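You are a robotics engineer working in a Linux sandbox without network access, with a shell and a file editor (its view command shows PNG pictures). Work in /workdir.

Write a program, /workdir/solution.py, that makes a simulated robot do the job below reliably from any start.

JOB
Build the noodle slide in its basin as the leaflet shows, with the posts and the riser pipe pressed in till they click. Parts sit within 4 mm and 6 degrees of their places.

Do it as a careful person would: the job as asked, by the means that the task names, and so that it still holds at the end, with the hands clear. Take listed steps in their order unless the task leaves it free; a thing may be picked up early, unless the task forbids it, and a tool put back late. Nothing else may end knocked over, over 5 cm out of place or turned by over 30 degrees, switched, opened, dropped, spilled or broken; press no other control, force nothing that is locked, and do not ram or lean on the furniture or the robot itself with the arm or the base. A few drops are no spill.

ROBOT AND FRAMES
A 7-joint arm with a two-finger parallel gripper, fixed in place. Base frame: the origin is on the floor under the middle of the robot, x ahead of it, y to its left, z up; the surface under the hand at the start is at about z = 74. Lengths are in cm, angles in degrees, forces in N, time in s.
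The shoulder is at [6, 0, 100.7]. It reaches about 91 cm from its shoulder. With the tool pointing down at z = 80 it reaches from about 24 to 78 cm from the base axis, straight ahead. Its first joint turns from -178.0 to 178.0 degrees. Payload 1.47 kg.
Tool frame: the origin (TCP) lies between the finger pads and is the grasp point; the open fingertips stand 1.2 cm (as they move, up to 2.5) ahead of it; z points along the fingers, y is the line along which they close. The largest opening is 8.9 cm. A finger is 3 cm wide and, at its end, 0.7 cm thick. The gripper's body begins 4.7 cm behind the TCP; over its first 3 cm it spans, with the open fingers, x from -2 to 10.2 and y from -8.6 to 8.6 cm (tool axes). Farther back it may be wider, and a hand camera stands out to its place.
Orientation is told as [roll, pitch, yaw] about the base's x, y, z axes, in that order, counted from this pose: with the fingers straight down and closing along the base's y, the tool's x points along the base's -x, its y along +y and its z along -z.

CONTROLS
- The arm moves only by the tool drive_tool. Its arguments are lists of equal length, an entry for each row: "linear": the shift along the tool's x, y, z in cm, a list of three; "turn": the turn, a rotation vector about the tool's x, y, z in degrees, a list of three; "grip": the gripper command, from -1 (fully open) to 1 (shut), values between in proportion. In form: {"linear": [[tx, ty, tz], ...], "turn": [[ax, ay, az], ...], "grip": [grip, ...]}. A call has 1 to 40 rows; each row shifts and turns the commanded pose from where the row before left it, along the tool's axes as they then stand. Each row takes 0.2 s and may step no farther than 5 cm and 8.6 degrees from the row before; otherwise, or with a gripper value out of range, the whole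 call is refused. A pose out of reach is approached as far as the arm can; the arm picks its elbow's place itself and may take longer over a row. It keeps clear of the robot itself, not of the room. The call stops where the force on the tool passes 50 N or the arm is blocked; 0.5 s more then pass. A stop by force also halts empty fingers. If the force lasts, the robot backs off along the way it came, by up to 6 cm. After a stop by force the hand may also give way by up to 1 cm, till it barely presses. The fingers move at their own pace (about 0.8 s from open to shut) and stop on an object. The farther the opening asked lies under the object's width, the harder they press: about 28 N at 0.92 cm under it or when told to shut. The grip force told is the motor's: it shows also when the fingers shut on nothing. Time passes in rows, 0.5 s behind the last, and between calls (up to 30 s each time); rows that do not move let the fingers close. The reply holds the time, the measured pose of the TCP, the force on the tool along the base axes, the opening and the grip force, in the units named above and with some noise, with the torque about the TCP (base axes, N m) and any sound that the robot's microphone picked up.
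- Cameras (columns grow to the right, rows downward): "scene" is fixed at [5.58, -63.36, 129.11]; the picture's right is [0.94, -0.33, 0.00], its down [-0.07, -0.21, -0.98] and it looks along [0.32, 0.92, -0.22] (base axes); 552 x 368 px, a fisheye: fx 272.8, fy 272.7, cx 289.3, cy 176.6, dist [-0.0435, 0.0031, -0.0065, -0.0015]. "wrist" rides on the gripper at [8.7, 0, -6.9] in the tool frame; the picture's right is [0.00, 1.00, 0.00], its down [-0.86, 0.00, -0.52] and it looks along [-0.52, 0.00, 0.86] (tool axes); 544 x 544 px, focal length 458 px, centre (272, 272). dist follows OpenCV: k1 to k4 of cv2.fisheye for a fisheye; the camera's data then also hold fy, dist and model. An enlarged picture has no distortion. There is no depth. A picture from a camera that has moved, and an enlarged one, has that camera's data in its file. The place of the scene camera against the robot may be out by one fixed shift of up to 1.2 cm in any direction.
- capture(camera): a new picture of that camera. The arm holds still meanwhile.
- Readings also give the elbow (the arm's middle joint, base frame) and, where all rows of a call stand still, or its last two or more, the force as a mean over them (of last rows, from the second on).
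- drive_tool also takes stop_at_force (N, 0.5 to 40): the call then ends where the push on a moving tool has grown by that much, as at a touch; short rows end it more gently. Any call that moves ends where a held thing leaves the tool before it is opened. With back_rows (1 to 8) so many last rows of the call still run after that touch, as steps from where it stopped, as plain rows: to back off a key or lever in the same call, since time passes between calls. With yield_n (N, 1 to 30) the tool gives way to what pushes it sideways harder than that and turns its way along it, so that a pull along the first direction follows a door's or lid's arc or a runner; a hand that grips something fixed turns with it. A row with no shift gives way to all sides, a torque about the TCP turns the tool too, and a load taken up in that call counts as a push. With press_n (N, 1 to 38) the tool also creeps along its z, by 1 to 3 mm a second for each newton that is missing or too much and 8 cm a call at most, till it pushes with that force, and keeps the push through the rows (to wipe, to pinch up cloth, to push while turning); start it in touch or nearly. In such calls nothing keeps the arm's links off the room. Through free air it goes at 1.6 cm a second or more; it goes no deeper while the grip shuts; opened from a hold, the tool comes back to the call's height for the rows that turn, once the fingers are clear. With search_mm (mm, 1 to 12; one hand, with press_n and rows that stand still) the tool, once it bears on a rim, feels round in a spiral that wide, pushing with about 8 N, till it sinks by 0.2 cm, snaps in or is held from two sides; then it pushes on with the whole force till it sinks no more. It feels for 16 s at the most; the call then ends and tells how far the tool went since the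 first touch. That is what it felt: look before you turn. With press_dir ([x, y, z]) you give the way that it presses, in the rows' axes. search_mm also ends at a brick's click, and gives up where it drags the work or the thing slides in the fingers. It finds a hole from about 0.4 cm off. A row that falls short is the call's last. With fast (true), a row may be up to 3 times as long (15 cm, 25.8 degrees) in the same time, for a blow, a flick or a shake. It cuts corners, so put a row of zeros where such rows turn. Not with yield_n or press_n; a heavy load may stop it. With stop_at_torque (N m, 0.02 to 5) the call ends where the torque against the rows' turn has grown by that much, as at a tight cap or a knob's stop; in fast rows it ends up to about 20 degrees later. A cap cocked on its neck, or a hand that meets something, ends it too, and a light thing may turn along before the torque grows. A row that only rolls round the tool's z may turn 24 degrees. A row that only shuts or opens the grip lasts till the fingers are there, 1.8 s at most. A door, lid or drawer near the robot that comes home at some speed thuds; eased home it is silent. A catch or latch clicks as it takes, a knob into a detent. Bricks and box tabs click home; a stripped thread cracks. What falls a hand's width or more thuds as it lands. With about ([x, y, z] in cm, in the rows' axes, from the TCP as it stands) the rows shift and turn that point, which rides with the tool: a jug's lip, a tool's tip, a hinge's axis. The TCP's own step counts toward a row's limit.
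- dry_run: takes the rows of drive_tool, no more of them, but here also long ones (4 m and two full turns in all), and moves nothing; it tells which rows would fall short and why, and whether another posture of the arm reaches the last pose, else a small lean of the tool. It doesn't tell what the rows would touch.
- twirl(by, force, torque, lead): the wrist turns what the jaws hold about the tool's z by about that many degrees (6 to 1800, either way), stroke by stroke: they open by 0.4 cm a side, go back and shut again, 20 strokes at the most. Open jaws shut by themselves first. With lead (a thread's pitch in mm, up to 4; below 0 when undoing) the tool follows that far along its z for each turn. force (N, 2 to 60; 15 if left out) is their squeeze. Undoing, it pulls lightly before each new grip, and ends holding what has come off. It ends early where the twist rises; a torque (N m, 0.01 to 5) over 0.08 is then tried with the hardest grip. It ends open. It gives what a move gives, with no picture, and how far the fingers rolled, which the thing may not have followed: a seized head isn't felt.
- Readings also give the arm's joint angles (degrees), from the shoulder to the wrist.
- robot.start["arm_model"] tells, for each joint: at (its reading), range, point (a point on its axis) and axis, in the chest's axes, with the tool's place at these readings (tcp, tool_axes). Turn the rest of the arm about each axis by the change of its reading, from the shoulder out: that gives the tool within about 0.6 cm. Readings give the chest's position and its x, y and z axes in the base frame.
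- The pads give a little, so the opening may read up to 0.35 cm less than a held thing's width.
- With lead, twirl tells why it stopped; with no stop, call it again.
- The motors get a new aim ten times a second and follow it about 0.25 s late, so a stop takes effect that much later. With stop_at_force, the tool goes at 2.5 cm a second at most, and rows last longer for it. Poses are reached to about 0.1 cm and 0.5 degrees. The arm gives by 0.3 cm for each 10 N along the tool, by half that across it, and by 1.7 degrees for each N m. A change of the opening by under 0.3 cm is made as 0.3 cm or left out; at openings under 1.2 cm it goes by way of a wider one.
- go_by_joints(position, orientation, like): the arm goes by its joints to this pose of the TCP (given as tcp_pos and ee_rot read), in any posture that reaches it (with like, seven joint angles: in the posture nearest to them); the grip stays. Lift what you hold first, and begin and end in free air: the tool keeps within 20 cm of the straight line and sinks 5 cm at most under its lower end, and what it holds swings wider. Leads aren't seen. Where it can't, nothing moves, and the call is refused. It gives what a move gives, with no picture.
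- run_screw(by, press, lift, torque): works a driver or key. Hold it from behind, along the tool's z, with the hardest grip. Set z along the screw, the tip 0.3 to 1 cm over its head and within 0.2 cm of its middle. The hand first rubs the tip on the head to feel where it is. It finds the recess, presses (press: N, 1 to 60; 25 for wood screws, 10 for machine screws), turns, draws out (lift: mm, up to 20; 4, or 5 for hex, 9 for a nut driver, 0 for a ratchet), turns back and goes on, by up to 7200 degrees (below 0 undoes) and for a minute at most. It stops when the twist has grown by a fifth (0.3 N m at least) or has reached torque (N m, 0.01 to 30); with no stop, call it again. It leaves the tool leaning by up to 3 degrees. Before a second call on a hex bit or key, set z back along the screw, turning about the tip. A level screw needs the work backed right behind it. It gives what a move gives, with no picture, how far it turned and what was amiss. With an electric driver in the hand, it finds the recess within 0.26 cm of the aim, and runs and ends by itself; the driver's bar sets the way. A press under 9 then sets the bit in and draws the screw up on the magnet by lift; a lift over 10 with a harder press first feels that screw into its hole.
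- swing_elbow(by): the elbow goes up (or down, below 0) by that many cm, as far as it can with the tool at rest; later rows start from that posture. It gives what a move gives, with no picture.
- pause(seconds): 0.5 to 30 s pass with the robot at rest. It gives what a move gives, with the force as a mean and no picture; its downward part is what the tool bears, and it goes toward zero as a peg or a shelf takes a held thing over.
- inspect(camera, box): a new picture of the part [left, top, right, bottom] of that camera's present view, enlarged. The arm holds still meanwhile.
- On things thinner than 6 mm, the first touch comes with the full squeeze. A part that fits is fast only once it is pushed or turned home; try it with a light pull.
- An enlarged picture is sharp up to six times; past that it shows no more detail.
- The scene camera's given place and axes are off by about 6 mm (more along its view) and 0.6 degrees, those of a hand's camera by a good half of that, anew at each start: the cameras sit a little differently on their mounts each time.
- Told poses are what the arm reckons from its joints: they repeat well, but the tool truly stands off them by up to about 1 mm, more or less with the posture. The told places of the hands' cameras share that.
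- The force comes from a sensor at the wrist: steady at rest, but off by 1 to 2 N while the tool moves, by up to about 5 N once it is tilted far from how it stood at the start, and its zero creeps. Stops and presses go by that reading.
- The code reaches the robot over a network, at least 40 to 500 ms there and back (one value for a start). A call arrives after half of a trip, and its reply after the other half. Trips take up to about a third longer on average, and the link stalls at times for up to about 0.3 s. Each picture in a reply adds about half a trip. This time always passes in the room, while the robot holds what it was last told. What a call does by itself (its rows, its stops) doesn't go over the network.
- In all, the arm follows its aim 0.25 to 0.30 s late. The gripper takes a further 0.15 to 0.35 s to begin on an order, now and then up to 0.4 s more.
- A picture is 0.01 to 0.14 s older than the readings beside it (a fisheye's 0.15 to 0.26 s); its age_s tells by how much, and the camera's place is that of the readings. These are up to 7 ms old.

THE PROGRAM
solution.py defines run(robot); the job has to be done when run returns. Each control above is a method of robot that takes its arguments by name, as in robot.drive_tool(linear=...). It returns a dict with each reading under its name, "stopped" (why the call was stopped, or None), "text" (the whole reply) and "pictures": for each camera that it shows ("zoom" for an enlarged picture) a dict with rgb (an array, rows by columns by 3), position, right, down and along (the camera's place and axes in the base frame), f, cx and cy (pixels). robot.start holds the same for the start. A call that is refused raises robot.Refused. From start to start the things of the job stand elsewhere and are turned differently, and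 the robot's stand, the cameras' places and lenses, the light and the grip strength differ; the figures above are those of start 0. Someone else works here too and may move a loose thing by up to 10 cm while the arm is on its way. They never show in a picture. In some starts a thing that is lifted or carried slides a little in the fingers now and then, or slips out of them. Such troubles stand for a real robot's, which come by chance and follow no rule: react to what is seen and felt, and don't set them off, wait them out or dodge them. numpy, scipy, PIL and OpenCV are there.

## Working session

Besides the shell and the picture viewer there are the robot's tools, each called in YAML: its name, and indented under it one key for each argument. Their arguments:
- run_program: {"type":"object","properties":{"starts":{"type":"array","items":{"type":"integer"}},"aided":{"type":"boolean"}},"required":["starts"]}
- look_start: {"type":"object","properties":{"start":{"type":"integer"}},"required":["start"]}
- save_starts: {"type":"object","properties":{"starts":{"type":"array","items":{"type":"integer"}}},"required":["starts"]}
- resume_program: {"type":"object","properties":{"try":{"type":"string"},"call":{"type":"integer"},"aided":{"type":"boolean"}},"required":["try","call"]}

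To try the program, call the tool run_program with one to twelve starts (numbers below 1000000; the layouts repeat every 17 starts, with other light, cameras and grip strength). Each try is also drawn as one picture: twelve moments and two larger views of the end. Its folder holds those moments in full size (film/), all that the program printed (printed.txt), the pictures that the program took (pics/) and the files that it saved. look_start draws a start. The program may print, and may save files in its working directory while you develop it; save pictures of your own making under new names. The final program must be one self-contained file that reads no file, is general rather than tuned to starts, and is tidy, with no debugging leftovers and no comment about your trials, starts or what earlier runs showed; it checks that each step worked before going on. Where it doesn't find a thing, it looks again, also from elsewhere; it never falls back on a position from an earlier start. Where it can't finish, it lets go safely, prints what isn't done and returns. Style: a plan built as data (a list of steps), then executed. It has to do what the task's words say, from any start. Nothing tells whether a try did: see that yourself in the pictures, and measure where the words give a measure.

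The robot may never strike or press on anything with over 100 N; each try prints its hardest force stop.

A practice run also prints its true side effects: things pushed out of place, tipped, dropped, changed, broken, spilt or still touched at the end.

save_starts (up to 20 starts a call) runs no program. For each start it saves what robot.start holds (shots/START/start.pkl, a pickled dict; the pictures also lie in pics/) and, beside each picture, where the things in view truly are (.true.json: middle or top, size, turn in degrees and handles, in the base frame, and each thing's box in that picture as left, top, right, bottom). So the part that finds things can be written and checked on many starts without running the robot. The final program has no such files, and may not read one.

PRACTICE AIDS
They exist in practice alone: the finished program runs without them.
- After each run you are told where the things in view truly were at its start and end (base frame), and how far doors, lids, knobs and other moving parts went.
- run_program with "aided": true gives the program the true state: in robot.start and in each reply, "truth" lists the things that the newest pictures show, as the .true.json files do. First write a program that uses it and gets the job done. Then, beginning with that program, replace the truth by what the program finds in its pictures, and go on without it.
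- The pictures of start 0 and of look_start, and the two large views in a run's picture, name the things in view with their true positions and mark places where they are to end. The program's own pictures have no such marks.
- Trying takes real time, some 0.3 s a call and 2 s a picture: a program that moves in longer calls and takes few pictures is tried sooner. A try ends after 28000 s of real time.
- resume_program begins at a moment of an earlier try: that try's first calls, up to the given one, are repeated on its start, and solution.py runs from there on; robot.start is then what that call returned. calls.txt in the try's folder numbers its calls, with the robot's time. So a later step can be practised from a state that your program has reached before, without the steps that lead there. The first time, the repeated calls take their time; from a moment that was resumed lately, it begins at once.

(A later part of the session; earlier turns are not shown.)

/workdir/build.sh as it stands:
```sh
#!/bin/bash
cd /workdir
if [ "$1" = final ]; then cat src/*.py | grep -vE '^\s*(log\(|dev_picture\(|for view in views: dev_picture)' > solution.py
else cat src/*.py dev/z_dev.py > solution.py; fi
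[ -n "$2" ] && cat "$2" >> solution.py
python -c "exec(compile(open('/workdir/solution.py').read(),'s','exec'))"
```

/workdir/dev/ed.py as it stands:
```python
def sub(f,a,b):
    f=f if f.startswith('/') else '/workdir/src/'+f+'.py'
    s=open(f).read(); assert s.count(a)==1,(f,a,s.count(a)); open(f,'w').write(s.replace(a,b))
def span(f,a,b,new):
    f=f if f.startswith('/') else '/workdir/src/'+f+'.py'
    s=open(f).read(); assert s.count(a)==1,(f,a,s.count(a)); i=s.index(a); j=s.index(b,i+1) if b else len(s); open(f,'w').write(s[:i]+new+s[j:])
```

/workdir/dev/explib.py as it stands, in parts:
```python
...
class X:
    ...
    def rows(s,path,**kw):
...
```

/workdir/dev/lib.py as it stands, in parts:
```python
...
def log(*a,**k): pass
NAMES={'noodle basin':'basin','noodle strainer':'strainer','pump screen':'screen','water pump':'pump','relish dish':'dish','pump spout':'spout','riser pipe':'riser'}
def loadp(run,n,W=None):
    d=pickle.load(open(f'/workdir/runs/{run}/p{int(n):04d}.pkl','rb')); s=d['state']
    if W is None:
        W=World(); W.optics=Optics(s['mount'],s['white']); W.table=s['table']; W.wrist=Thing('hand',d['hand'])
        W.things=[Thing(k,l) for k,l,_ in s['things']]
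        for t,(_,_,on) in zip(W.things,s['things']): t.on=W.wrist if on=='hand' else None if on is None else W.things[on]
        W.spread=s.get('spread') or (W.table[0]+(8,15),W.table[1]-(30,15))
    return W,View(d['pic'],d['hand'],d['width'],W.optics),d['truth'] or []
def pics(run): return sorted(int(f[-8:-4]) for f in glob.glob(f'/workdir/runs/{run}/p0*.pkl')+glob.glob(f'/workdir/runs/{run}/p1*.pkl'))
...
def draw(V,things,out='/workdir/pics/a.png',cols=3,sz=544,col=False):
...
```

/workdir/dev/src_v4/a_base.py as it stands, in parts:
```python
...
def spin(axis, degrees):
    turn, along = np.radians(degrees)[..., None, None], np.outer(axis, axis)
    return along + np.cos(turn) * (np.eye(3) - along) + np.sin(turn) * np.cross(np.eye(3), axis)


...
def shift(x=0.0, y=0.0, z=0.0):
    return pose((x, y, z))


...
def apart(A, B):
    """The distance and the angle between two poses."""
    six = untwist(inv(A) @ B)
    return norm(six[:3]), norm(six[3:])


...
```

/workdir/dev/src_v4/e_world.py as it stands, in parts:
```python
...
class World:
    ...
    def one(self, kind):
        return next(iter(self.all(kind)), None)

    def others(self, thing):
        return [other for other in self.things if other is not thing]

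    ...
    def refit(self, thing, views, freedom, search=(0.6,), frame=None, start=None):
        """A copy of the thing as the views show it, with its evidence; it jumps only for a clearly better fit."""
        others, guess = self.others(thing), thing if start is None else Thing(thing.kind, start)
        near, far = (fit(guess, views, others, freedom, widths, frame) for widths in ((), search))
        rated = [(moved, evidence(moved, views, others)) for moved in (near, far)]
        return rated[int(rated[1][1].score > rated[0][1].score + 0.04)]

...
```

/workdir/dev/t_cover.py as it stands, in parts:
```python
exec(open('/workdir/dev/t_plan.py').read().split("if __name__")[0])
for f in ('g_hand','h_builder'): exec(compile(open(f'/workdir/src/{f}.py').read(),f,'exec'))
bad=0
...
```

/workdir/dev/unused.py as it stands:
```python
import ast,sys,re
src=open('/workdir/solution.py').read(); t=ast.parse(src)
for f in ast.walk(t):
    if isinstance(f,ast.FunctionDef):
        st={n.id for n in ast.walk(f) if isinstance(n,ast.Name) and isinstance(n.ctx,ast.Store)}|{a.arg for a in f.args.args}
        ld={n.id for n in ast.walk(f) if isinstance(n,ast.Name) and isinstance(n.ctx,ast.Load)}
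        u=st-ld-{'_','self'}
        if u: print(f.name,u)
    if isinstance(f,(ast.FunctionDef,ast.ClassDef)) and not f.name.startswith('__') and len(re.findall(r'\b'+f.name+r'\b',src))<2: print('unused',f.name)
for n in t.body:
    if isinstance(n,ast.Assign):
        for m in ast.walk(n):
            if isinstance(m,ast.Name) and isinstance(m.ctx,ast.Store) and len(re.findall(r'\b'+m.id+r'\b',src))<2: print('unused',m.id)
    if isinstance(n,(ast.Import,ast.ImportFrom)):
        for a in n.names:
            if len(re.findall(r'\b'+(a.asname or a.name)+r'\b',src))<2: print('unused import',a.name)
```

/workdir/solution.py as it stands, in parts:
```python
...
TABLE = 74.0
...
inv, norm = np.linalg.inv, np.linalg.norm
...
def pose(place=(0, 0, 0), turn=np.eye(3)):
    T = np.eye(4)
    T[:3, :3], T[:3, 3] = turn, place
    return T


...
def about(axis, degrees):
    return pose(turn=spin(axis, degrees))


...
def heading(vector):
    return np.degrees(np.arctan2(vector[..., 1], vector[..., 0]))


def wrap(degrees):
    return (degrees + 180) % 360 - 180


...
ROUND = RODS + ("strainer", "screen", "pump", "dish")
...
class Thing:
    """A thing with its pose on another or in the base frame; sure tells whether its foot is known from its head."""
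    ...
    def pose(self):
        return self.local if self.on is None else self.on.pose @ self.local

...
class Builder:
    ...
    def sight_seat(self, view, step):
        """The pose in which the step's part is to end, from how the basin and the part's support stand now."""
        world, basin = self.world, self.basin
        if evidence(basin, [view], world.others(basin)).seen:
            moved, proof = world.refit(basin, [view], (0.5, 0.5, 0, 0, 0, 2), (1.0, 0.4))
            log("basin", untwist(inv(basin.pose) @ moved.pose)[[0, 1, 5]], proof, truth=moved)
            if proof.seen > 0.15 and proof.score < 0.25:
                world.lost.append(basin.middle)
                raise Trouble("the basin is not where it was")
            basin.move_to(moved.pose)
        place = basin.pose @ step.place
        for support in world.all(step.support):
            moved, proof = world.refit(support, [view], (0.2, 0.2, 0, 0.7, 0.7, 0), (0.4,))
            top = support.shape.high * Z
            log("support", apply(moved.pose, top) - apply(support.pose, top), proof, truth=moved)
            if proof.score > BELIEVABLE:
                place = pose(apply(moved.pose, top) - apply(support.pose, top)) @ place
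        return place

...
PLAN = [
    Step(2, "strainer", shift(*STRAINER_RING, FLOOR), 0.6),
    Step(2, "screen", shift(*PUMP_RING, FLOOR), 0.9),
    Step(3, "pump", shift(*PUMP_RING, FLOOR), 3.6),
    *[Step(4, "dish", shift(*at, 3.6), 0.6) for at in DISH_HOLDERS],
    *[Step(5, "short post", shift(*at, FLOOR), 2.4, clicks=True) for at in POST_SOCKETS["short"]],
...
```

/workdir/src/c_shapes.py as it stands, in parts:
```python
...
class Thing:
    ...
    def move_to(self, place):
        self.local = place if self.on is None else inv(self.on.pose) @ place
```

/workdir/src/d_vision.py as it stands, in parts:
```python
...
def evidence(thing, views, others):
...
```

run_program:
  starts: [29,30,31,32,33,34]
  aided: false

```text
start 29: the program ran to its end; ended at 1203 s after 614 calls; force stops 0; side effects: none; picture: runs/031_start29/film.png
truly, at the start (base frame, cm): noodle basin middle [51.6, 20.5, 76.1], turned -94.0 degrees; long chute middle [61.0, 46.0, 76.7], turned 176.0 degrees; short chute middle [64.6, 64.7, 76.5], turned 89.0 degrees; long chute middle [43.1, 64.6, 76.7], turned -16.0 degrees; relish dish middle [30.2, 20.7, 75.6], turned 48.0 degrees; relish dish middle [27.9, 30.1, 75.6], turned -87.0 degrees; relish dish middle [37.7, 46.0, 75.6], turned -134.0 degrees; pump screen middle [42.2, -18.5, 75.8], turned -158.0 degrees; water pump middle [30.3, 0.2, 77.6], turned -78.0 degrees; pump spout middle [30.9, 38.2, 75.8], turned -165.0 degrees; noodle strainer middle [41.4, -6.0, 76.2], turned -94.0 degrees; short post middle [55.7, -31.9, 75.0], turned -151.0 degrees; short post middle [47.4, -17.8, 75.0], turned 164.0 degrees; medium post middle [53.1, -17.9, 80.0], turned -79.0 degrees; medium post middle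 [55.9, -4.7, 80.0], turned -79.0 degrees; tall post middle [56.8, -9.6, 82.3], turned -79.0 degrees
truly, at the end (base frame, cm): noodle basin middle [51.0, 19.8, 76.1], turned -94.0 degrees; long chute middle [43.7, 17.1, 81.8], turned 86.0 degrees; short chute middle [52.2, 8.0, 86.7], turned 176.0 degrees; long chute middle [58.0, 19.7, 91.3], turned -94.0 degrees; relish dish middle [50.9, 18.7, 79.2], turned 82.0 degrees; relish dish middle [51.3, 23.8, 79.2], turned -59.0 degrees; relish dish middle [50.6, 13.6, 79.2], turned -131.0 degrees; pump screen middle [59.0, 32.9, 76.6], turned -112.0 degrees; water pump middle [59.0, 32.9, 78.4], turned -55.0 degrees; pump spout middle [58.9, 31.0, 97.0], turned -94.0 degrees; noodle strainer middle [45.7, 31.5, 77.0], turned 26.0 degrees; medium post middle [55.7, 7.7, 80.1], turned -102.0 degrees; medium post middle [48.9, 8.2, 80.1], turned -159.0 degrees; tall post middle [58.4, 25.2, 82.3], turned 26.0 degrees; tall post middle [57.6, 14.2, 82.3], turned -25.0 degrees; riser pipe middle [59.0, 32.9, 88.7], turned 29.0 degrees
Trying again: the short post does not click.
The noodle slide is built.

start 30: the program ran to its end; ended at 1259 s after 649 calls; force stops 0; side effects: none; picture: runs/031_start30/film.png
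truly, at the start (base frame, cm): noodle basin middle [44.4, 15.9, 76.1], turned -91.0 degrees; long chute middle [49.1, 39.8, 76.7], turned 176.0 degrees; short chute middle [44.5, 66.0, 76.5], turned 175.0 degrees; long chute middle [45.3, 48.8, 76.7], turned -178.0 degrees; relish dish middle [38.8, 56.8, 75.6], turned 115.0 degrees; relish dish middle [25.0, 23.6, 75.6], turned -111.0 degrees; relish dish middle [27.9, 45.1, 75.6], turned 1.0 degrees; pump screen middle [59.2, -35.5, 75.8], turned 62.0 degrees; water pump middle [30.9, -25.3, 77.6], turned 62.0 degrees; pump spout middle [30.0, 61.9, 75.8], turned -101.0 degrees; noodle strainer middle [31.0, -15.7, 76.2], turned -4.0 degrees; short post middle [59.8, -5.4, 75.4], turned 73.0 degrees; short post middle [28.0, -4.2, 75.0], turned -15.0 degrees; medium post middle [48.0, -19.4, 80.0], turned -108.0 degrees; medium post middle [56.9, -9.2, 80.0], turned -108.0 degrees; tall post middle [55.3, -13.9, 82.3], turned -108.0 degrees
truly, at the end (base frame, cm): noodle basin middle [44.4, 15.8, 76.1], turned -90.0 degrees; long chute middle [37.4, 12.5, 81.8], turned 90.0 degrees; short chute middle [46.4, 3.9, 86.7], turned 180.0 degrees; long chute middle [51.4, 16.0, 91.3], turned -90.0 degrees; relish dish middle [44.4, 9.5, 79.2], turned 100.0 degrees; relish dish middle [44.5, 14.6, 79.2], turned -64.0 degrees; relish dish middle [44.5, 19.8, 79.2], turned -77.0 degrees; pump screen middle [51.4, 29.2, 76.6], turned 121.0 degrees; water pump middle [51.4, 29.2, 78.4], turned 147.0 degrees; pump spout middle [51.3, 27.3, 97.0], turned -92.0 degrees; noodle strainer middle [38.3, 27.0, 77.0], turned 150.0 degrees; medium post middle [49.8, 3.9, 80.1], turned -115.0 degrees; medium post middle [43.0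, 4.0, 80.1], turned -158.0 degrees; tall post middle [51.4, 21.5, 82.3], turned 136.0 degrees; tall post middle [51.4, 10.5, 82.3], turned -37.0 degrees; riser pipe middle [51.4, 29.2, 88.7], turned 27.0 degrees
Trying again: the short post does not click.
The noodle slide is built.

start 31: the program ran to its end; ended at 1090 s after 555 calls; force stops 0; side effects: none; picture: runs/031_start31/film.png
truly, at the start (base frame, cm): noodle basin middle [40.1, 4.1, 76.1], turned 87.0 degrees; long chute middle [45.3, 29.2, 76.7], turned -173.0 degrees; short chute middle [70.3, 41.4, 76.5], turned -5.0 degrees; long chute middle [48.2, 38.7, 76.7], turned 179.0 degrees; relish dish middle [25.5, 29.7, 75.6], turned 72.0 degrees; relish dish middle [25.8, 37.7, 75.6], turned 19.0 degrees; relish dish middle [39.9, 50.8, 75.6], turned 158.0 degrees; pump screen middle [35.6, -34.2, 75.8], turned 131.0 degrees; water pump middle [25.8, -33.8, 77.6], turned -81.0 degrees; pump spout middle [28.7, 55.7, 75.8], turned 161.0 degrees; noodle strainer middle [32.9, -22.4, 76.2], turned -63.0 degrees; short post middle [55.2, -36.5, 75.5], turned 17.0 degrees; short post middle [59.5, -9.8, 75.0], turned 152.0 degrees; medium post middle [46.5, -33.7, 80.0], turned -103.0 degrees; medium post middle [54.4, -22.7, 80.0], turned -103.0 degrees; tall post middle [53.3, -27.6, 82.3], turned -103.0 degrees
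truly, at the end (base frame, cm): noodle basin middle [39.5, 4.1, 76.1], turned 86.0 degrees; long chute middle [46.6, 6.8, 81.8], turned -94.0 degrees; short chute middle [38.3, 15.9, 86.7], turned -4.0 degrees; long chute middle [32.4, 4.3, 91.3], turned 86.0 degrees; relish dish middle [39.3, 0.1, 79.2], turned -18.0 degrees; relish dish middle [39.5, 5.2, 79.2], turned 31.0 degrees; relish dish middle [40.0, 10.5, 79.2], turned 167.0 degrees; pump screen middle [31.5, -8.9, 76.6], turned 76.0 degrees; water pump middle [31.6, -9.0, 78.4], turned -41.0 degrees; pump spout middle [31.7, -7.1, 97.0], turned 86.0 degrees; noodle strainer middle [44.9, -7.5, 77.0], turned -59.0 degrees; medium post middle [34.9, 16.3, 80.1], turned -70.0 degrees; medium post middle [41.6, 15.8, 80.1], turned -156.0 degrees; tall post middle [32.0, -1.2, 82.3], turned 34.0 degrees; riser pipe middle [31.6, -9.0, 88.7], turned -20.0 degrees
The noodle slide is built.

start 32: the program ran to its end; ended at 1209 s after 669 calls; force stops 0; side effects: none; picture: runs/031_start32/film.png
truly, at the start (base frame, cm): noodle basin middle [51.1, 20.3, 76.1], turned -94.0 degrees; long chute middle [55.7, 44.8, 76.7], turned 171.0 degrees; short chute middle [51.3, 72.3, 76.5], turned -133.0 degrees; long chute middle [50.7, 52.5, 76.7], turned 180.0 degrees; relish dish middle [33.7, 67.5, 75.6], turned -118.0 degrees; relish dish middle [34.4, 46.9, 75.6], turned 3.0 degrees; relish dish middle [31.1, 31.2, 75.6], turned -96.0 degrees; pump screen middle [35.1, -19.3, 75.8], turned 5.0 degrees; water pump middle [39.6, -28.5, 77.6], turned 123.0 degrees; pump spout middle [33.6, 55.4, 75.8], turned -59.0 degrees; noodle strainer middle [40.5, -5.6, 76.2], turned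 -91.0 degrees; short post middle [31.3, 21.3, 75.0], turned -52.0 degrees; short post middle [64.4, -11.3, 75.0], turned 146.0 degrees; medium post middle [50.7, -18.7, 80.0], turned -99.0 degrees; medium post middle [57.7, -7.1, 80.0], turned -99.0 degrees; tall post middle [57.0, -12.1, 82.3], turned -99.0 degrees
truly, at the end (base frame, cm): noodle basin middle [50.9, 19.8, 76.1], turned -93.0 degrees; long chute middle [57.9, 19.8, 91.3], turned -93.0 degrees; short chute middle [52.4, 7.9, 86.7], turned 176.0 degrees; long chute middle [43.7, 16.9, 81.8], turned 87.0 degrees; relish dish middle [50.5, 13.5, 79.2], turned -108.0 degrees; relish dish middle [51.1, 24.0, 79.2], turned 26.0 degrees; relish dish middle [50.8, 18.7, 79.2], turned -21.0 degrees; pump screen middle [58.5, 33.0, 76.6], turned -9.0 degrees; water pump middle [58.4, 33.0, 78.4], turned -166.0 degrees; pump spout middle [58.4, 31.1, 97.0], turned -92.0 degrees; noodle strainer middle [45.3, 31.4, 77.0], turned -12.0 degrees; short post middle [43.4, 11.4, 77.6], turned -134.0 degrees; medium post middle [55.7, 7.8, 80.1], turned -114.0 degrees; medium post middle [48.9, 8.1, 80.1], turned -157.0 degrees; tall post middle [57.6, 14.3, 82.3], turned -49.0 degrees; tall post middle [58.2, 25.2, 82.3], turned -52.0 degrees
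Trying again: the short post does not click.
The noodle slide is built.

start 33: the program ran to its end; ended at 1213 s after 706 calls; force stops 0; side effects: none; picture: runs/031_start33/film.png
truly, at the start (base frame, cm): noodle basin middle [50.2, 4.9, 76.1], turned -90.0 degrees; long chute middle [53.1, 31.0, 76.7], turned -174.0 degrees; short chute middle [63.0, 54.0, 76.5], turned 146.0 degrees; long chute middle [51.0, 42.5, 76.7], turned 179.0 degrees; relish dish middle [48.3, 58.2, 75.6], turned -127.0 degrees; relish dish middle [30.8, 19.0, 75.6], turned -82.0 degrees; relish dish middle [31.3, 29.5, 75.6], turned 27.0 degrees; pump screen middle [39.9, -46.1, 75.8], turned -140.0 degrees; water pump middle [32.8, -29.6, 77.6], turned 82.0 degrees; pump spout middle [31.9, 42.3, 75.8], turned -116.0 degrees; noodle strainer middle [33.0, -20.1, 76.2], turned -94.0 degrees; short post middle [43.9, -32.8, 75.0], turned -161.0 degrees; short post middle [60.8, -29.1, 75.4], turned 55.0 degrees; medium post middle [51.8, -32.3, 80.0], turned -84.0 degrees; medium post middle [55.5, -19.3, 80.0], turned -84.0 degrees; tall post middle [56.1, -24.2, 82.3], turned -84.0 degrees
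truly, at the end (base frame, cm): noodle basin middle [50.0, 4.6, 76.1], turned -90.0 degrees; long chute middle [43.0, 1.3, 81.8], turned 91.0 degrees; short chute middle [52.3, -7.1, 86.7], turned -179.0 degrees; long chute middle [57.0, 5.0, 91.3], turned -90.0 degrees; relish dish middle [50.1, -1.8, 79.2], turned -85.0 degrees; relish dish middle [50.0, 8.6, 79.2], turned -140.0 degrees; relish dish middle [50.1, 3.4, 79.2], turned 70.0 degrees; pump screen middle [56.9, 18.1, 76.6], turned -117.0 degrees; water pump middle [56.8, 18.1, 78.4], turned 155.0 degrees; pump spout middle [56.8, 16.2, 97.0], turned -89.0 degrees; noodle strainer middle [43.8, 15.9, 77.0], turned 52.0 degrees; medium post middle [55.6, -7.1, 80.1], turned 66.0 degrees; medium post middle [48.8, -7.2, 80.1], turned 175.0 degrees; tall post middle [57.1, -0.5, 82.3], turned 11.0 degrees; tall post middle [57.0, 10.5, 82.3], turned -52.0 degrees; riser pipe middle [56.8, 18.1, 88.7], turned 19.0 degrees
Trying again: the basin is not where it was.
Trying again: the short post does not click.
Trying again: the basin is not where it was.
The noodle slide is built.

start 34: the program ran to its end; ended at 1027 s after 525 calls; force stops 0; side effects: none; picture: runs/031_start34/film.png
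truly, at the start (base frame, cm): noodle basin middle [47.8, -0.1, 76.1], turned -171.0 degrees; long chute middle [34.0, 54.3, 76.7], turned -98.0 degrees; short chute middle [69.4, 38.0, 76.5], turned 26.0 degrees; long chute middle [60.2, 52.2, 76.7], turned 1.0 degrees; relish dish middle [33.9, 36.3, 75.6], turned 174.0 degrees; relish dish middle [59.3, 24.8, 75.6], turned 68.0 degrees; relish dish middle [41.6, 32.2, 75.6], turned 61.0 degrees; pump screen middle [34.5, -40.9, 75.8], turned 75.0 degrees; water pump middle [47.1, -32.5, 77.6], turned 145.0 degrees; pump spout middle [39.9, 21.0, 75.8], turned -73.0 degrees; noodle strainer middle [42.8, -22.4, 76.2], turned -85.0 degrees; short post middle [33.9, -24.9, 75.0], turned -165.0 degrees; short post middle [33.3, -32.5, 75.0], turned -41.0 degrees; medium post middle [60.7, -35.6, 80.0], turned -77.0 degrees; medium post middle [63.1, -22.2, 80.0], turned -77.0 degrees; tall post middle [64.1, -27.1, 82.3], turned -77.0 degrees
truly, at the end (base frame, cm): noodle basin middle [47.3, 0.0, 76.1], turned -172.0 degrees; long chute middle [43.0, 6.4, 81.8], turned 9.0 degrees; short chute middle [35.9, -3.8, 86.7], turned 99.0 degrees; long chute middle [48.7, -6.9, 91.3], turned -171.0 degrees; relish dish middle [41.0, -0.9, 79.2], turned 112.0 degrees; relish dish middle [51.2, 0.5, 79.2], turned 66.0 degrees; relish dish middle [46.2, -0.2, 79.2], turned 67.0 degrees; pump screen middle [61.6, -5.0, 76.6], turned 117.0 degrees; water pump middle [61.6, -5.1, 78.4], turned 176.0 degrees; pump spout middle [59.7, -5.4, 97.0], turned -171.0 degrees; noodle strainer middle [57.6, 7.8, 77.0], turned -151.0 degrees; short post middle [37.5, 5.6, 77.6], turned -162.0 degrees; short post middle [48.4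, 7.2, 77.6], turned 121.0 degrees; medium post middle [36.4, -7.2, 80.1], turned 123.0 degrees; medium post middle [35.4, -0.5, 80.1], turned 141.0 degrees; tall post middle [54.0, -6.1, 82.3], turned 50.0 degrees
The noodle slide is built.
```

```bash
cd /workdir && ls runs/031_start33 | grep -vE '^[vp][0-9]{4}\.' ; grep -B4 -A6 "basin is not" runs/031_start33/log.txt | cut -c1-190; grep -h END runs/031_*/log.txt; cat dev/mm.py
```

```text
calls.txt
film
film.png
log.txt
pics
printed.txt
solution.py
#220 349s refused go_by_joints it found no way there; nothing moved (-8.3 -7.8 1 151.1 84.8 -2 12.8) (-0.74 -29.68 0 165.38 79.35 30.94 66.53) (42.28 5.59 90.91)
#224 353s basin (-0.1 0.08 0.02) [s0.2 c0.89 e0.60 k0.13]
#224 353s held (0.02 0.02 0.06 0.22 -0.13 -0.53) [s1.0 c0.90 e0.85 k0.82]
#226 357s basin (-0.07 -0.01 -0.09) [s0.2 c0.67 e0.47 k0.11]
#226 357s TROUBLE the basin is not where it was F: [0.3, 0.6, -1.0] | w: 2.0
#247 394s match short post (34.82 -30.04 76.75) 0.00 [s1.0 c0.82 e0.92 k1.00]
#247 394s check strainer (0.1 -0.03 0.06 -0.12 -0.18 0.4) [s1.0 c0.97 e0.71 k1.00] [s1.0 c0.97 e0.81 k1.00]
#247 394s check pump (0.2 -0.25 0.07 -0.09 -0.14 -0.02) [s1.0 c0.97 e0.46 k0.90] [s1.0 c0.99 e0.77 k0.97]
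#247 394s check dish (0.13 -0.1 0.03 -0.45 -0.55 -0.15) [s1.0 c0.73 e0.63 k0.60] [s1.0 c0.76 e0.83 k0.58]
#247 394s check dish (0.16 -0.09 0.03 -0.33 -0.22 -0.16) [s1.0 c0.76 e0.59 k0.61] [s1.0 c0.80 e0.83 k0.59]
#247 394s check dish (0.16 -0.17 0.03 -0.12 0.58 0.01) [s1.0 c0.70 e0.58 k0.59] [s1.0 c0.76 e0.79 k0.58]
--
#319 553s gripped short post 2.00 F: [0.3, 0.5, -0.3] | mean force: [0.4, 0.45, -0.32] | w: 1.96
#326 562s basin (-0.09 0.06 0.04) [s0.2 c0.91 e0.59 k0.09]
#326 562s held (-0.01 0 0.03 0.07 -0.43 -0.12) [s0.9 c0.89 e0.88 k0.81]
#328 566s basin (-0.07 0.05 -0.05) [s0.3 c0.66 e0.45 k0.16]
#328 566s TROUBLE the basin is not where it was F: [0.2, 0.3, -0.6] | w: 1.96
#349 602s match short post (34.91 -29.93 76.75) 0.00 [s0.7 c0.90 e0.93 k1.00]
#349 602s match short post (35.12 -29.21 76.69) 20.77 [s0.9 c0.95 e0.67 k0.99]
#349 602s check strainer (0.04 0.01 0.01 0.28 0.41 0.17) [s1.0 c0.98 e0.75 k1.00] [s1.0 c0.98 e0.81 k1.00]
#349 602s check pump (0.14 -0.15 0.03 0.28 -0.06 -0.22) [s1.0 c0.96 e0.46 k0.97] [s1.0 c1.00 e0.77 k1.00]
#349 602s check dish (0.11 -0.01 -0.01 0.25 -0.49 -0.19) [s1.0 c0.82 e0.73 k0.76] [s1.0 c0.84 e0.84 k0.75]
#349 602s check dish (0.16 -0.01 -0.02 0.26 -0.67 -0.06) [s1.0 c0.83 e0.66 k0.67] [s1.0 c0.85 e0.83 k0.68]
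#614 1202s END 1547 cpu 219 MB 587
#649 1258s END 1730 cpu 224 MB 662
#555 1090s END 1549 cpu 173 MB 583
#669 1209s END 1700 cpu 244 MB 594
#706 1213s END 1681 cpu 241 MB 531
#525 1026s END 1324 cpu 156 MB 568
import sys,cv2,numpy as np,os
run=sys.argv[1]; ims=[]
for n in sys.argv[2:]:
    f=f'/workdir/runs/{run}/v{int(n):04d}.png'
    if not os.path.exists(f):
        import pickle; im=pickle.load(open(f'/workdir/runs/{run}/p{int(n):04d}.pkl','rb'))['pic']['rgb'][...,::-1].copy()
    else: im=cv2.imread(f)
    cv2.putText(im,n,(5,20),0,0.7,(255,255,255),2); ims.append(im)
c=3 if len(ims)!=4 else 2
while len(ims)>c and len(ims)%c: ims.append(ims[0]*0)
cv2.imwrite('/workdir/pics/a.png',np.vstack([np.hstack(ims[i:i+c]) for i in range(0,len(ims),c)]))
```

View /workdir/runs/031_start33/film.png

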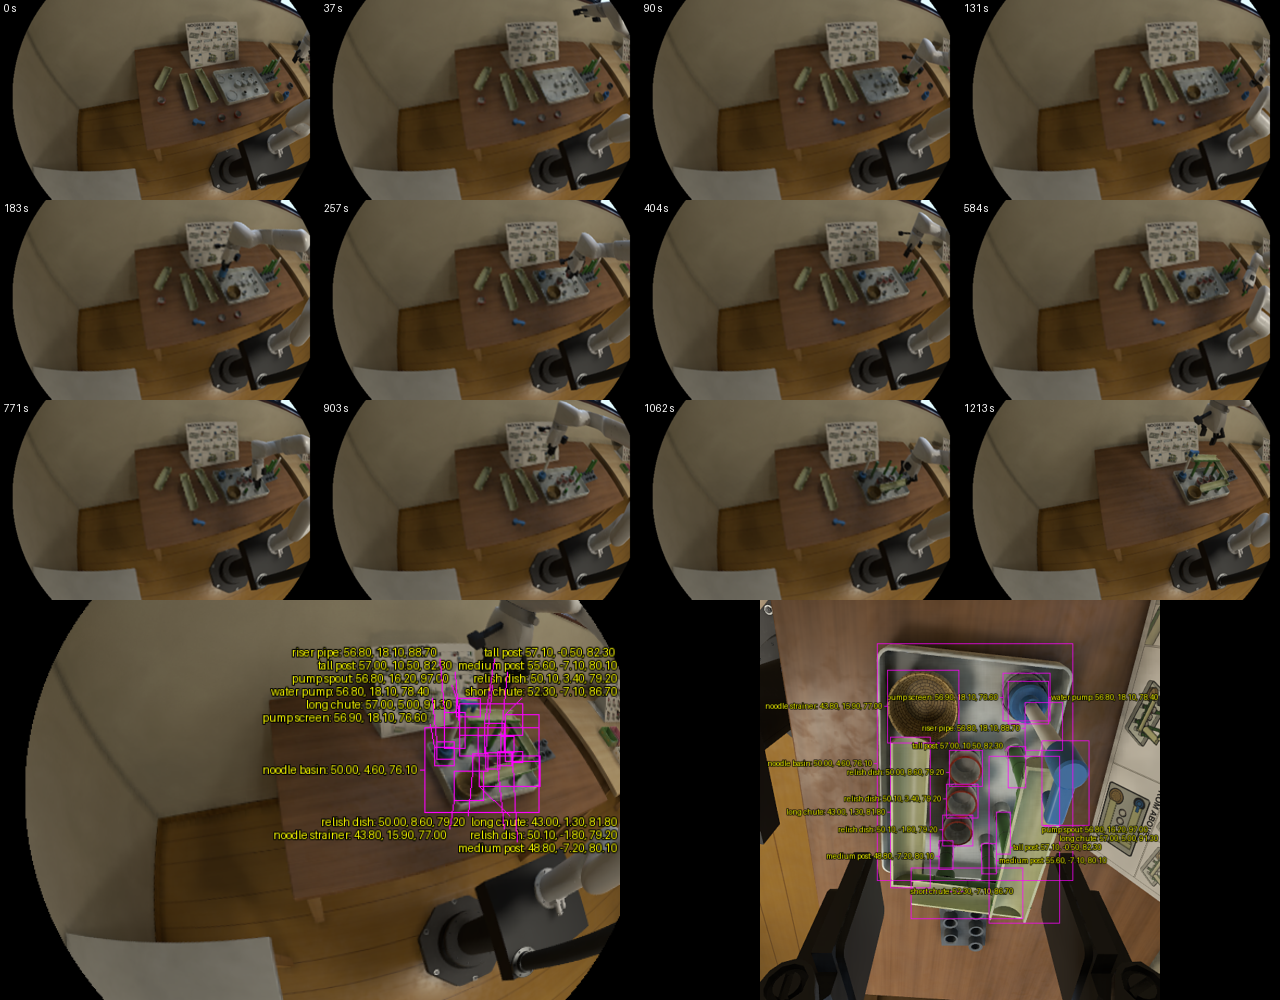

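```bash
cd /workdir && cat > /tmp/t.py <<'EOF'
exec(open('/workdir/dev/lib.py').read())
ims=[]
for n,col in ((224,False),(226,False),(226,True)):
    W,V,T=loadp('031_start33',n); draw([V],W.things,'/tmp/1.png',col=col); ims.append(cv2.imread('/tmp/1.png'))
cv2.imwrite('/workdir/pics/a.png',np.hstack(ims))
EOF
python /tmp/t.py
python - <<'EOF'
import re,glob
R=[]
for f in sorted(glob.glob('/workdir/runs/0[23][0-9]_*/log.txt')):
    for l in open(f):
        m=re.match(r'#(\d+) \S+ basin \((.*?)\) \[s(\S+) c(\S+) e(\S+) k(\S+)\](.*)',l)
        if m:
            s,c,e,k=map(float,m.groups()[2:6]); R.append((round(c*(2*e+k)/3,2),s,c,e,k,f[14:-8],m[1],m[2],m[7][:40]))
print(len(R))
for r in sorted(r for r in R if r[1]>=0.15)[:12]: print(r)
print()
for r in sorted((r for r in R if r[1]>=0.15),key=lambda r:r[3])[:8]: print(r)
EOF
```

```text
1284
(0.23, 0.2, 0.67, 0.47, 0.11, '031_start33', '226', '-0.07 -0.01 -0.09', '')
(0.23, 0.3, 0.66, 0.45, 0.16, '031_start33', '328', '-0.07 0.05 -0.05', '')
(0.27, 0.2, 0.8, 0.43, 0.16, '020_start16', '247', '-0.01 0.03 -0.07', ' TRUE-EST (0.02 -0.03 0.02) tilt 0 dyaw ')
(0.29, 0.2, 0.76, 0.44, 0.28, '020_start16', '249', '-0.07 0.35 -0.02', ' TRUE-EST (-0.32 -0.1 0.02) tilt 0 dyaw ')
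(0.29, 0.3, 0.89, 0.49, 0.01, '029_start10', '300', '0.06 -0.03 -0.15', ' TRUE-EST (-0.01 -0.04 0.03) tilt 0 dyaw')
(0.33, 0.2, 0.65, 0.77, 0.0, '021_start7', '86', '-0.04 0.05 0.13', ' TRUE-EST (-0.05 0.03 0.02) tilt 0 dyaw ')
(0.34, 0.2, 0.62, 0.51, 0.61, '021_start8', '584', '-0.01 -0.07 0', ' TRUE-EST (0.14 -0.04 0.02) tilt 0 dyaw ')
(0.35, 0.2, 0.75, 0.71, 0.0, '026_start8', '88', '-0.02 -0.02 0.02', ' TRUE-EST (0.03 -0.02 0.02) tilt 0 dyaw ')
(0.38, 0.2, 0.69, 0.57, 0.52, '026_start11', '90', '0 0.07 0.12', ' TRUE-EST (-0.02 0.12 0.03) tilt 0 dyaw ')
(0.39, 0.2, 0.65, 0.69, 0.44, '023_start7', '87', '-0.01 -0.01 0.06', ' TRUE-EST (0.01 0.08 0.02) tilt 0 dyaw -')
(0.39, 0.2, 0.89, 0.6, 0.13, '031_start33', '224', '-0.1 0.08 0.02', '')
(0.39, 0.2, 0.91, 0.59, 0.09, '031_start33', '326', '-0.09 0.06 0.04', '')

(0.27, 0.2, 0.8, 0.43, 0.16, '020_start16', '247', '-0.01 0.03 -0.07', ' TRUE-EST (0.02 -0.03 0.02) tilt 0 dyaw ')
(0.29, 0.2, 0.76, 0.44, 0.28, '020_start16', '249', '-0.07 0.35 -0.02', ' TRUE-EST (-0.32 -0.1 0.02) tilt 0 dyaw ')
(0.58, 0.3, 1.0, 0.45, 0.85, '021_start8', '330', '0.02 -0.03 0.06', ' TRUE-EST (0.01 -0.12 0.02) tilt 0 dyaw ')
(0.23, 0.3, 0.66, 0.45, 0.16, '031_start33', '328', '-0.07 0.05 -0.05', '')
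(0.23, 0.2, 0.67, 0.47, 0.11, '031_start33', '226', '-0.07 -0.01 -0.09', '')
(0.65, 0.3, 1.0, 0.49, 0.98, '020_start12', '343', '-0.01 0.04 -0.18', ' TRUE-EST (0.06 -0.15 0.02) tilt 0 dyaw ')
(0.29, 0.3, 0.89, 0.49, 0.01, '029_start10', '300', '0.06 -0.03 -0.15', ' TRUE-EST (-0.01 -0.04 0.03) tilt 0 dyaw')
(0.34, 0.2, 0.62, 0.51, 0.61, '021_start8', '584', '-0.01 -0.07 0', ' TRUE-EST (0.14 -0.04 0.02) tilt 0 dyaw ')
```

View /workdir/pics/a.png

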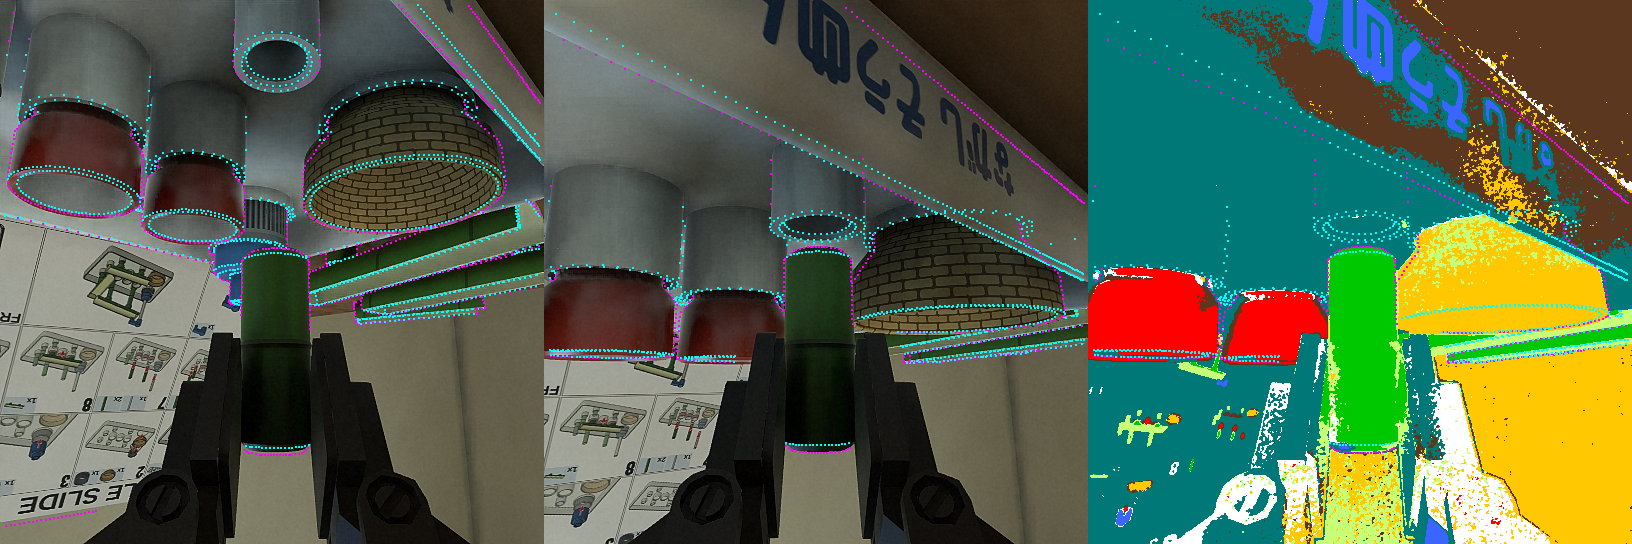

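```bash
cd /workdir && cat > /tmp/t.py <<'EOF'
exec(open('/workdir/dev/lib.py').read())
import re,random
from multiprocessing import Pool
cases=[]
for f in sorted(glob.glob('/workdir/runs/031_*/log.txt')):
    run=f.split('/')[-2]; have=set(pics(run)); last=-9
    for l in open(f):
        m=re.match(r'#(\d+) \S+ basin \(',l)
        if m and int(m[1]) in have:
            if int(m[1])>last+3: cases.append((run,int(m[1])))
            last=int(m[1])
random.seed(0); random.shuffle(cases)
def job(c):
    W,V,T=loadp(*c); b=W.one('basin'); r=np.random.default_rng(c[1]); out=[]; P=b.pose
    for d in (0,0.8,2,5):
        b.move_to(shift(*(d*spin(Z,r.random()*360)[:,0]))@P)
        e0=evidence(b,[V],W.others(b))
        m,e=W.refit(b,[V],(0.5,0.5,0,0,0,2),(1.0,0.4)); out.append((e.seen,e.score,e.edges,apart(m.pose,P)[0],e0.score))
    return out
with Pool(2) as p: R=np.array(p.map(job,cases[:70]))
for i,d in enumerate((0,0.8,2,5)):
    A=R[:,i]; wrong=A[:,3]>0.4; s=A[:,0]>0.15
    print(d,'n',len(A),'seen',s.sum(),'wrong',(wrong&s).sum(),'old alarm',(s&(A[:,1]<0.25)).sum(),'edges<.4',(s&(A[:,2]<0.4)).sum(),'both',(s&(A[:,2]<0.42)&(A[:,1]<0.38)).sum(),'wrong edges',np.percentile(A[wrong&s,2],[10,50,90]).round(2) if (wrong&s).any() else '', 'wrong score',np.percentile(A[wrong&s,1],[10,50,90]).round(2) if (wrong&s).any() else '')
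EOF
time OMP_NUM_THREADS=1 OPENBLAS_NUM_THREADS=1 python /tmp/t.py
```

```text
0 n 70 seen 64 wrong 2 old alarm 0 edges<.4 0 both 0 wrong edges [0.59 0.59 0.6 ] wrong score [0.53 0.6  0.67]
0.8 n 70 seen 63 wrong 2 old alarm 0 edges<.4 0 both 0 wrong edges [0.56 0.58 0.6 ] wrong score [0.6  0.62 0.64]
2 n 70 seen 64 wrong 30 old alarm 3 edges<.4 15 both 13 wrong edges [0.29 0.4  0.61] wrong score [0.25 0.4  0.58]
5 n 70 seen 64 wrong 64 old alarm 46 edges<.4 57 both 53 wrong edges [0.17 0.28 0.41] wrong score [0.08 0.15 0.4 ]
real	0m44.430s
user	1m23.777s
sys	0m0.691s
```

```bash
cd /workdir && PYTHONPATH=dev python - <<'EOF'
from ed import *
sub('h_builder','if proof.seen > 0.15 and proof.score < 0.25:','if proof.seen > 0.15 and proof.edges < 0.4:')
EOF
./build.sh final && python dev/unused.py; awk 'length>120' solution.py; wc -l solution.py; grep -nE "log\(|dev_|DEV|open\(|pickle|truth" solution.py
cat > dev/measure.py <<'EOF'
"""usage: python dev/measure.py < text with 'truly, at the end' lines"""
import re
exec(open('/workdir/dev/lib.py').read())
for line in sys.stdin:
    items=[(NAMES.get(n.strip(),n.strip()),np.array(eval(m)),float(t)) for n,m,t in re.findall(r'([a-z ]+) middle (\[.*?\]), turned (\S+) deg',line)]
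    if not items: continue
    _,m,t=next(i for i in items if i[0]=='basin'); best=None
    for dy in np.linspace(-.5,.5,11):
        B=shift(*m[:2],TABLE)@about(Z,t+dy); rows=[]
        for k,c,yaw in items:
            if k=='basin': continue
            g=min((Thing(k,B@s.place) for s in PLAN if s.kind==k),key=lambda g:norm(g.middle-c))
            rows.append((norm(g.middle-c),0 if k in ROUND else abs(wrap(yaw-heading(g.pose[:3,0]))),k))
        if best is None or sum(r[0]**2 for r in rows)<sum(r[0]**2 for r in best): best=rows
    print(line[:3],len(best),'parts; worst %.2f cm (%s), %.0f deg'%(max(best)[0],max(best)[2],max(r[1] for r in best)))
EOF
python dev/measure.py <<'EOF'
29: noodle basin middle [51.0, 19.8, 76.1], turned -94.0 degrees; long chute middle [43.7, 17.1, 81.8], turned 86.0 degrees; short chute middle [52.2, 8.0, 86.7], turned 176.0 degrees; long chute middle [58.0, 19.7, 91.3], turned -94.0 degrees; relish dish middle [50.9, 18.7, 79.2], turned 82.0 degrees; relish dish middle [51.3, 23.8, 79.2], turned -59.0 degrees; relish dish middle [50.6, 13.6, 79.2], turned -131.0 degrees; pump screen middle [59.0, 32.9, 76.6], turned -112.0 degrees; water pump middle [59.0, 32.9, 78.4], turned -55.0 degrees; pump spout middle [58.9, 31.0, 97.0], turned -94.0 degrees; noodle strainer middle [45.7, 31.5, 77.0], turned 26.0 degrees; medium post middle [55.7, 7.7, 80.1], turned -102.0 degrees; medium post middle [48.9, 8.2, 80.1], turned -159.0 degrees; tall post middle [58.4, 25.2, 82.3], turned 26.0 degrees; tall post middle [57.6, 14.2, 82.3], turned -25.0 degrees; riser pipe middle [59.0, 32.9, 88.7], turned 29.0 degrees
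30: noodle basin middle [44.4, 15.8, 76.1], turned -90.0 degrees; long chute middle [37.4, 12.5, 81.8], turned 90.0 degrees; short chute middle [46.4, 3.9, 86.7], turned 180.0 degrees; long chute middle [51.4, 16.0, 91.3], turned -90.0 degrees; relish dish middle [44.4, 9.5, 79.2], turned 100.0 degrees; relish dish middle [44.5, 14.6, 79.2], turned -64.0 degrees; relish dish middle [44.5, 19.8, 79.2], turned -77.0 degrees; pump screen middle [51.4, 29.2, 76.6], turned 121.0 degrees; water pump middle [51.4, 29.2, 78.4], turned 147.0 degrees; pump spout middle [51.3, 27.3, 97.0], turned -92.0 degrees; noodle strainer middle [38.3, 27.0, 77.0], turned 150.0 degrees; medium post middle [49.8, 3.9, 80.1], turned -115.0 degrees; medium post middle [43.0, 4.0, 80.1], turned -158.0 degrees; tall post middle [51.4, 21.5, 82.3], turned 136.0 degrees; tall post middle [51.4, 10.5, 82.3], turned -37.0 degrees; riser pipe middle [51.4, 29.2, 88.7], turned 27.0 degrees
31: noodle basin middle [39.5, 4.1, 76.1], turned 86.0 degrees; long chute middle [46.6, 6.8, 81.8], turned -94.0 degrees; short chute middle [38.3, 15.9, 86.7], turned -4.0 degrees; long chute middle [32.4, 4.3, 91.3], turned 86.0 degrees; relish dish middle [39.3, 0.1, 79.2], turned -18.0 degrees; relish dish middle [39.5, 5.2, 79.2], turned 31.0 degrees; relish dish middle [40.0, 10.5, 79.2], turned 167.0 degrees; pump screen middle [31.5, -8.9, 76.6], turned 76.0 degrees; water pump middle [31.6, -9.0, 78.4], turned -41.0 degrees; pump spout middle [31.7, -7.1, 97.0], turned 86.0 degrees; noodle strainer middle [44.9, -7.5, 77.0], turned -59.0 degrees; medium post middle [34.9, 16.3, 80.1], turned -70.0 degrees; medium post middle [41.6, 15.8, 80.1], turned -156.0 degrees; tall post middle [32.0, -1.2, 82.3], turned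 34.0 degrees; riser pipe middle [31.6, -9.0, 88.7], turned -20.0 degrees
32: noodle basin middle [50.9, 19.8, 76.1], turned -93.0 degrees; long chute middle [57.9, 19.8, 91.3], turned -93.0 degrees; short chute middle [52.4, 7.9, 86.7], turned 176.0 degrees; long chute middle [43.7, 16.9, 81.8], turned 87.0 degrees; relish dish middle [50.5, 13.5, 79.2], turned -108.0 degrees; relish dish middle [51.1, 24.0, 79.2], turned 26.0 degrees; relish dish middle [50.8, 18.7, 79.2], turned -21.0 degrees; pump screen middle [58.5, 33.0, 76.6], turned -9.0 degrees; water pump middle [58.4, 33.0, 78.4], turned -166.0 degrees; pump spout middle [58.4, 31.1, 97.0], turned -92.0 degrees; noodle strainer middle [45.3, 31.4, 77.0], turned -12.0 degrees; short post middle [43.4, 11.4, 77.6], turned -134.0 degrees; medium post middle [55.7, 7.8, 80.1], turned -114.0 degrees; medium post middle [48.9, 8.1, 80.1], turned -157.0 degrees; tall post middle [57.6, 14.3, 82.3], turned -49.0 degrees; tall post middle [58.2, 25.2, 82.3], turned -52.0 degrees
33: noodle basin middle [50.0, 4.6, 76.1], turned -90.0 degrees; long chute middle [43.0, 1.3, 81.8], turned 91.0 degrees; short chute middle [52.3, -7.1, 86.7], turned -179.0 degrees; long chute middle [57.0, 5.0, 91.3], turned -90.0 degrees; relish dish middle [50.1, -1.8, 79.2], turned -85.0 degrees; relish dish middle [50.0, 8.6, 79.2], turned -140.0 degrees; relish dish middle [50.1, 3.4, 79.2], turned 70.0 degrees; pump screen middle [56.9, 18.1, 76.6], turned -117.0 degrees; water pump middle [56.8, 18.1, 78.4], turned 155.0 degrees; pump spout middle [56.8, 16.2, 97.0], turned -89.0 degrees; noodle strainer middle [43.8, 15.9, 77.0], turned 52.0 degrees; medium post middle [55.6, -7.1, 80.1], turned 66.0 degrees; medium post middle [48.8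, -7.2, 80.1], turned 175.0 degrees; tall post middle [57.1, -0.5, 82.3], turned 11.0 degrees; tall post middle [57.0, 10.5, 82.3], turned -52.0 degrees; riser pipe middle [56.8, 18.1, 88.7], turned 19.0 degrees
34: noodle basin middle [47.3, 0.0, 76.1], turned -172.0 degrees; long chute middle [43.0, 6.4, 81.8], turned 9.0 degrees; short chute middle [35.9, -3.8, 86.7], turned 99.0 degrees; long chute middle [48.7, -6.9, 91.3], turned -171.0 degrees; relish dish middle [41.0, -0.9, 79.2], turned 112.0 degrees; relish dish middle [51.2, 0.5, 79.2], turned 66.0 degrees; relish dish middle [46.2, -0.2, 79.2], turned 67.0 degrees; pump screen middle [61.6, -5.0, 76.6], turned 117.0 degrees; water pump middle [61.6, -5.1, 78.4], turned 176.0 degrees; pump spout middle [59.7, -5.4, 97.0], turned -171.0 degrees; noodle strainer middle [57.6, 7.8, 77.0], turned -151.0 degrees; short post middle [37.5, 5.6, 77.6], turned -162.0 degrees; short post middle [48.4, 7.2, 77.6], turned 121.0 degrees; medium post middle [36.4, -7.2, 80.1], turned 123.0 degrees; medium post middle [35.4, -0.5, 80.1], turned 141.0 degrees; tall post middle [54.0, -6.1, 82.3], turned 50.0 degrees
EOF
for r in runs/031_*; do echo $r clicks $(grep -cE "snap|click" <(grep -v TROUBLE $r/log.txt)); done
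```

```text
unused run
1948 solution.py
368:    """The nearest colour for each log(R/G), log(B/G) from -1.28 in steps of 0.01."""
376:    logs = np.log(rgb + 4.0)
29: 15 parts; worst 0.27 cm (spout), 0 deg
30: 15 parts; worst 0.33 cm (spout), 2 deg
31: 14 parts; worst 0.26 cm (spout), 0 deg
32: 15 parts; worst 0.27 cm (spout), 1 deg
33: 15 parts; worst 0.30 cm (spout), 0 deg
34: 15 parts; worst 0.31 cm (spout), 1 deg
runs/031_start29 clicks 7
runs/031_start30 clicks 7
runs/031_start31 clicks 7
runs/031_start32 clicks 7
runs/031_start33 clicks 7
runs/031_start34 clicks 7
```

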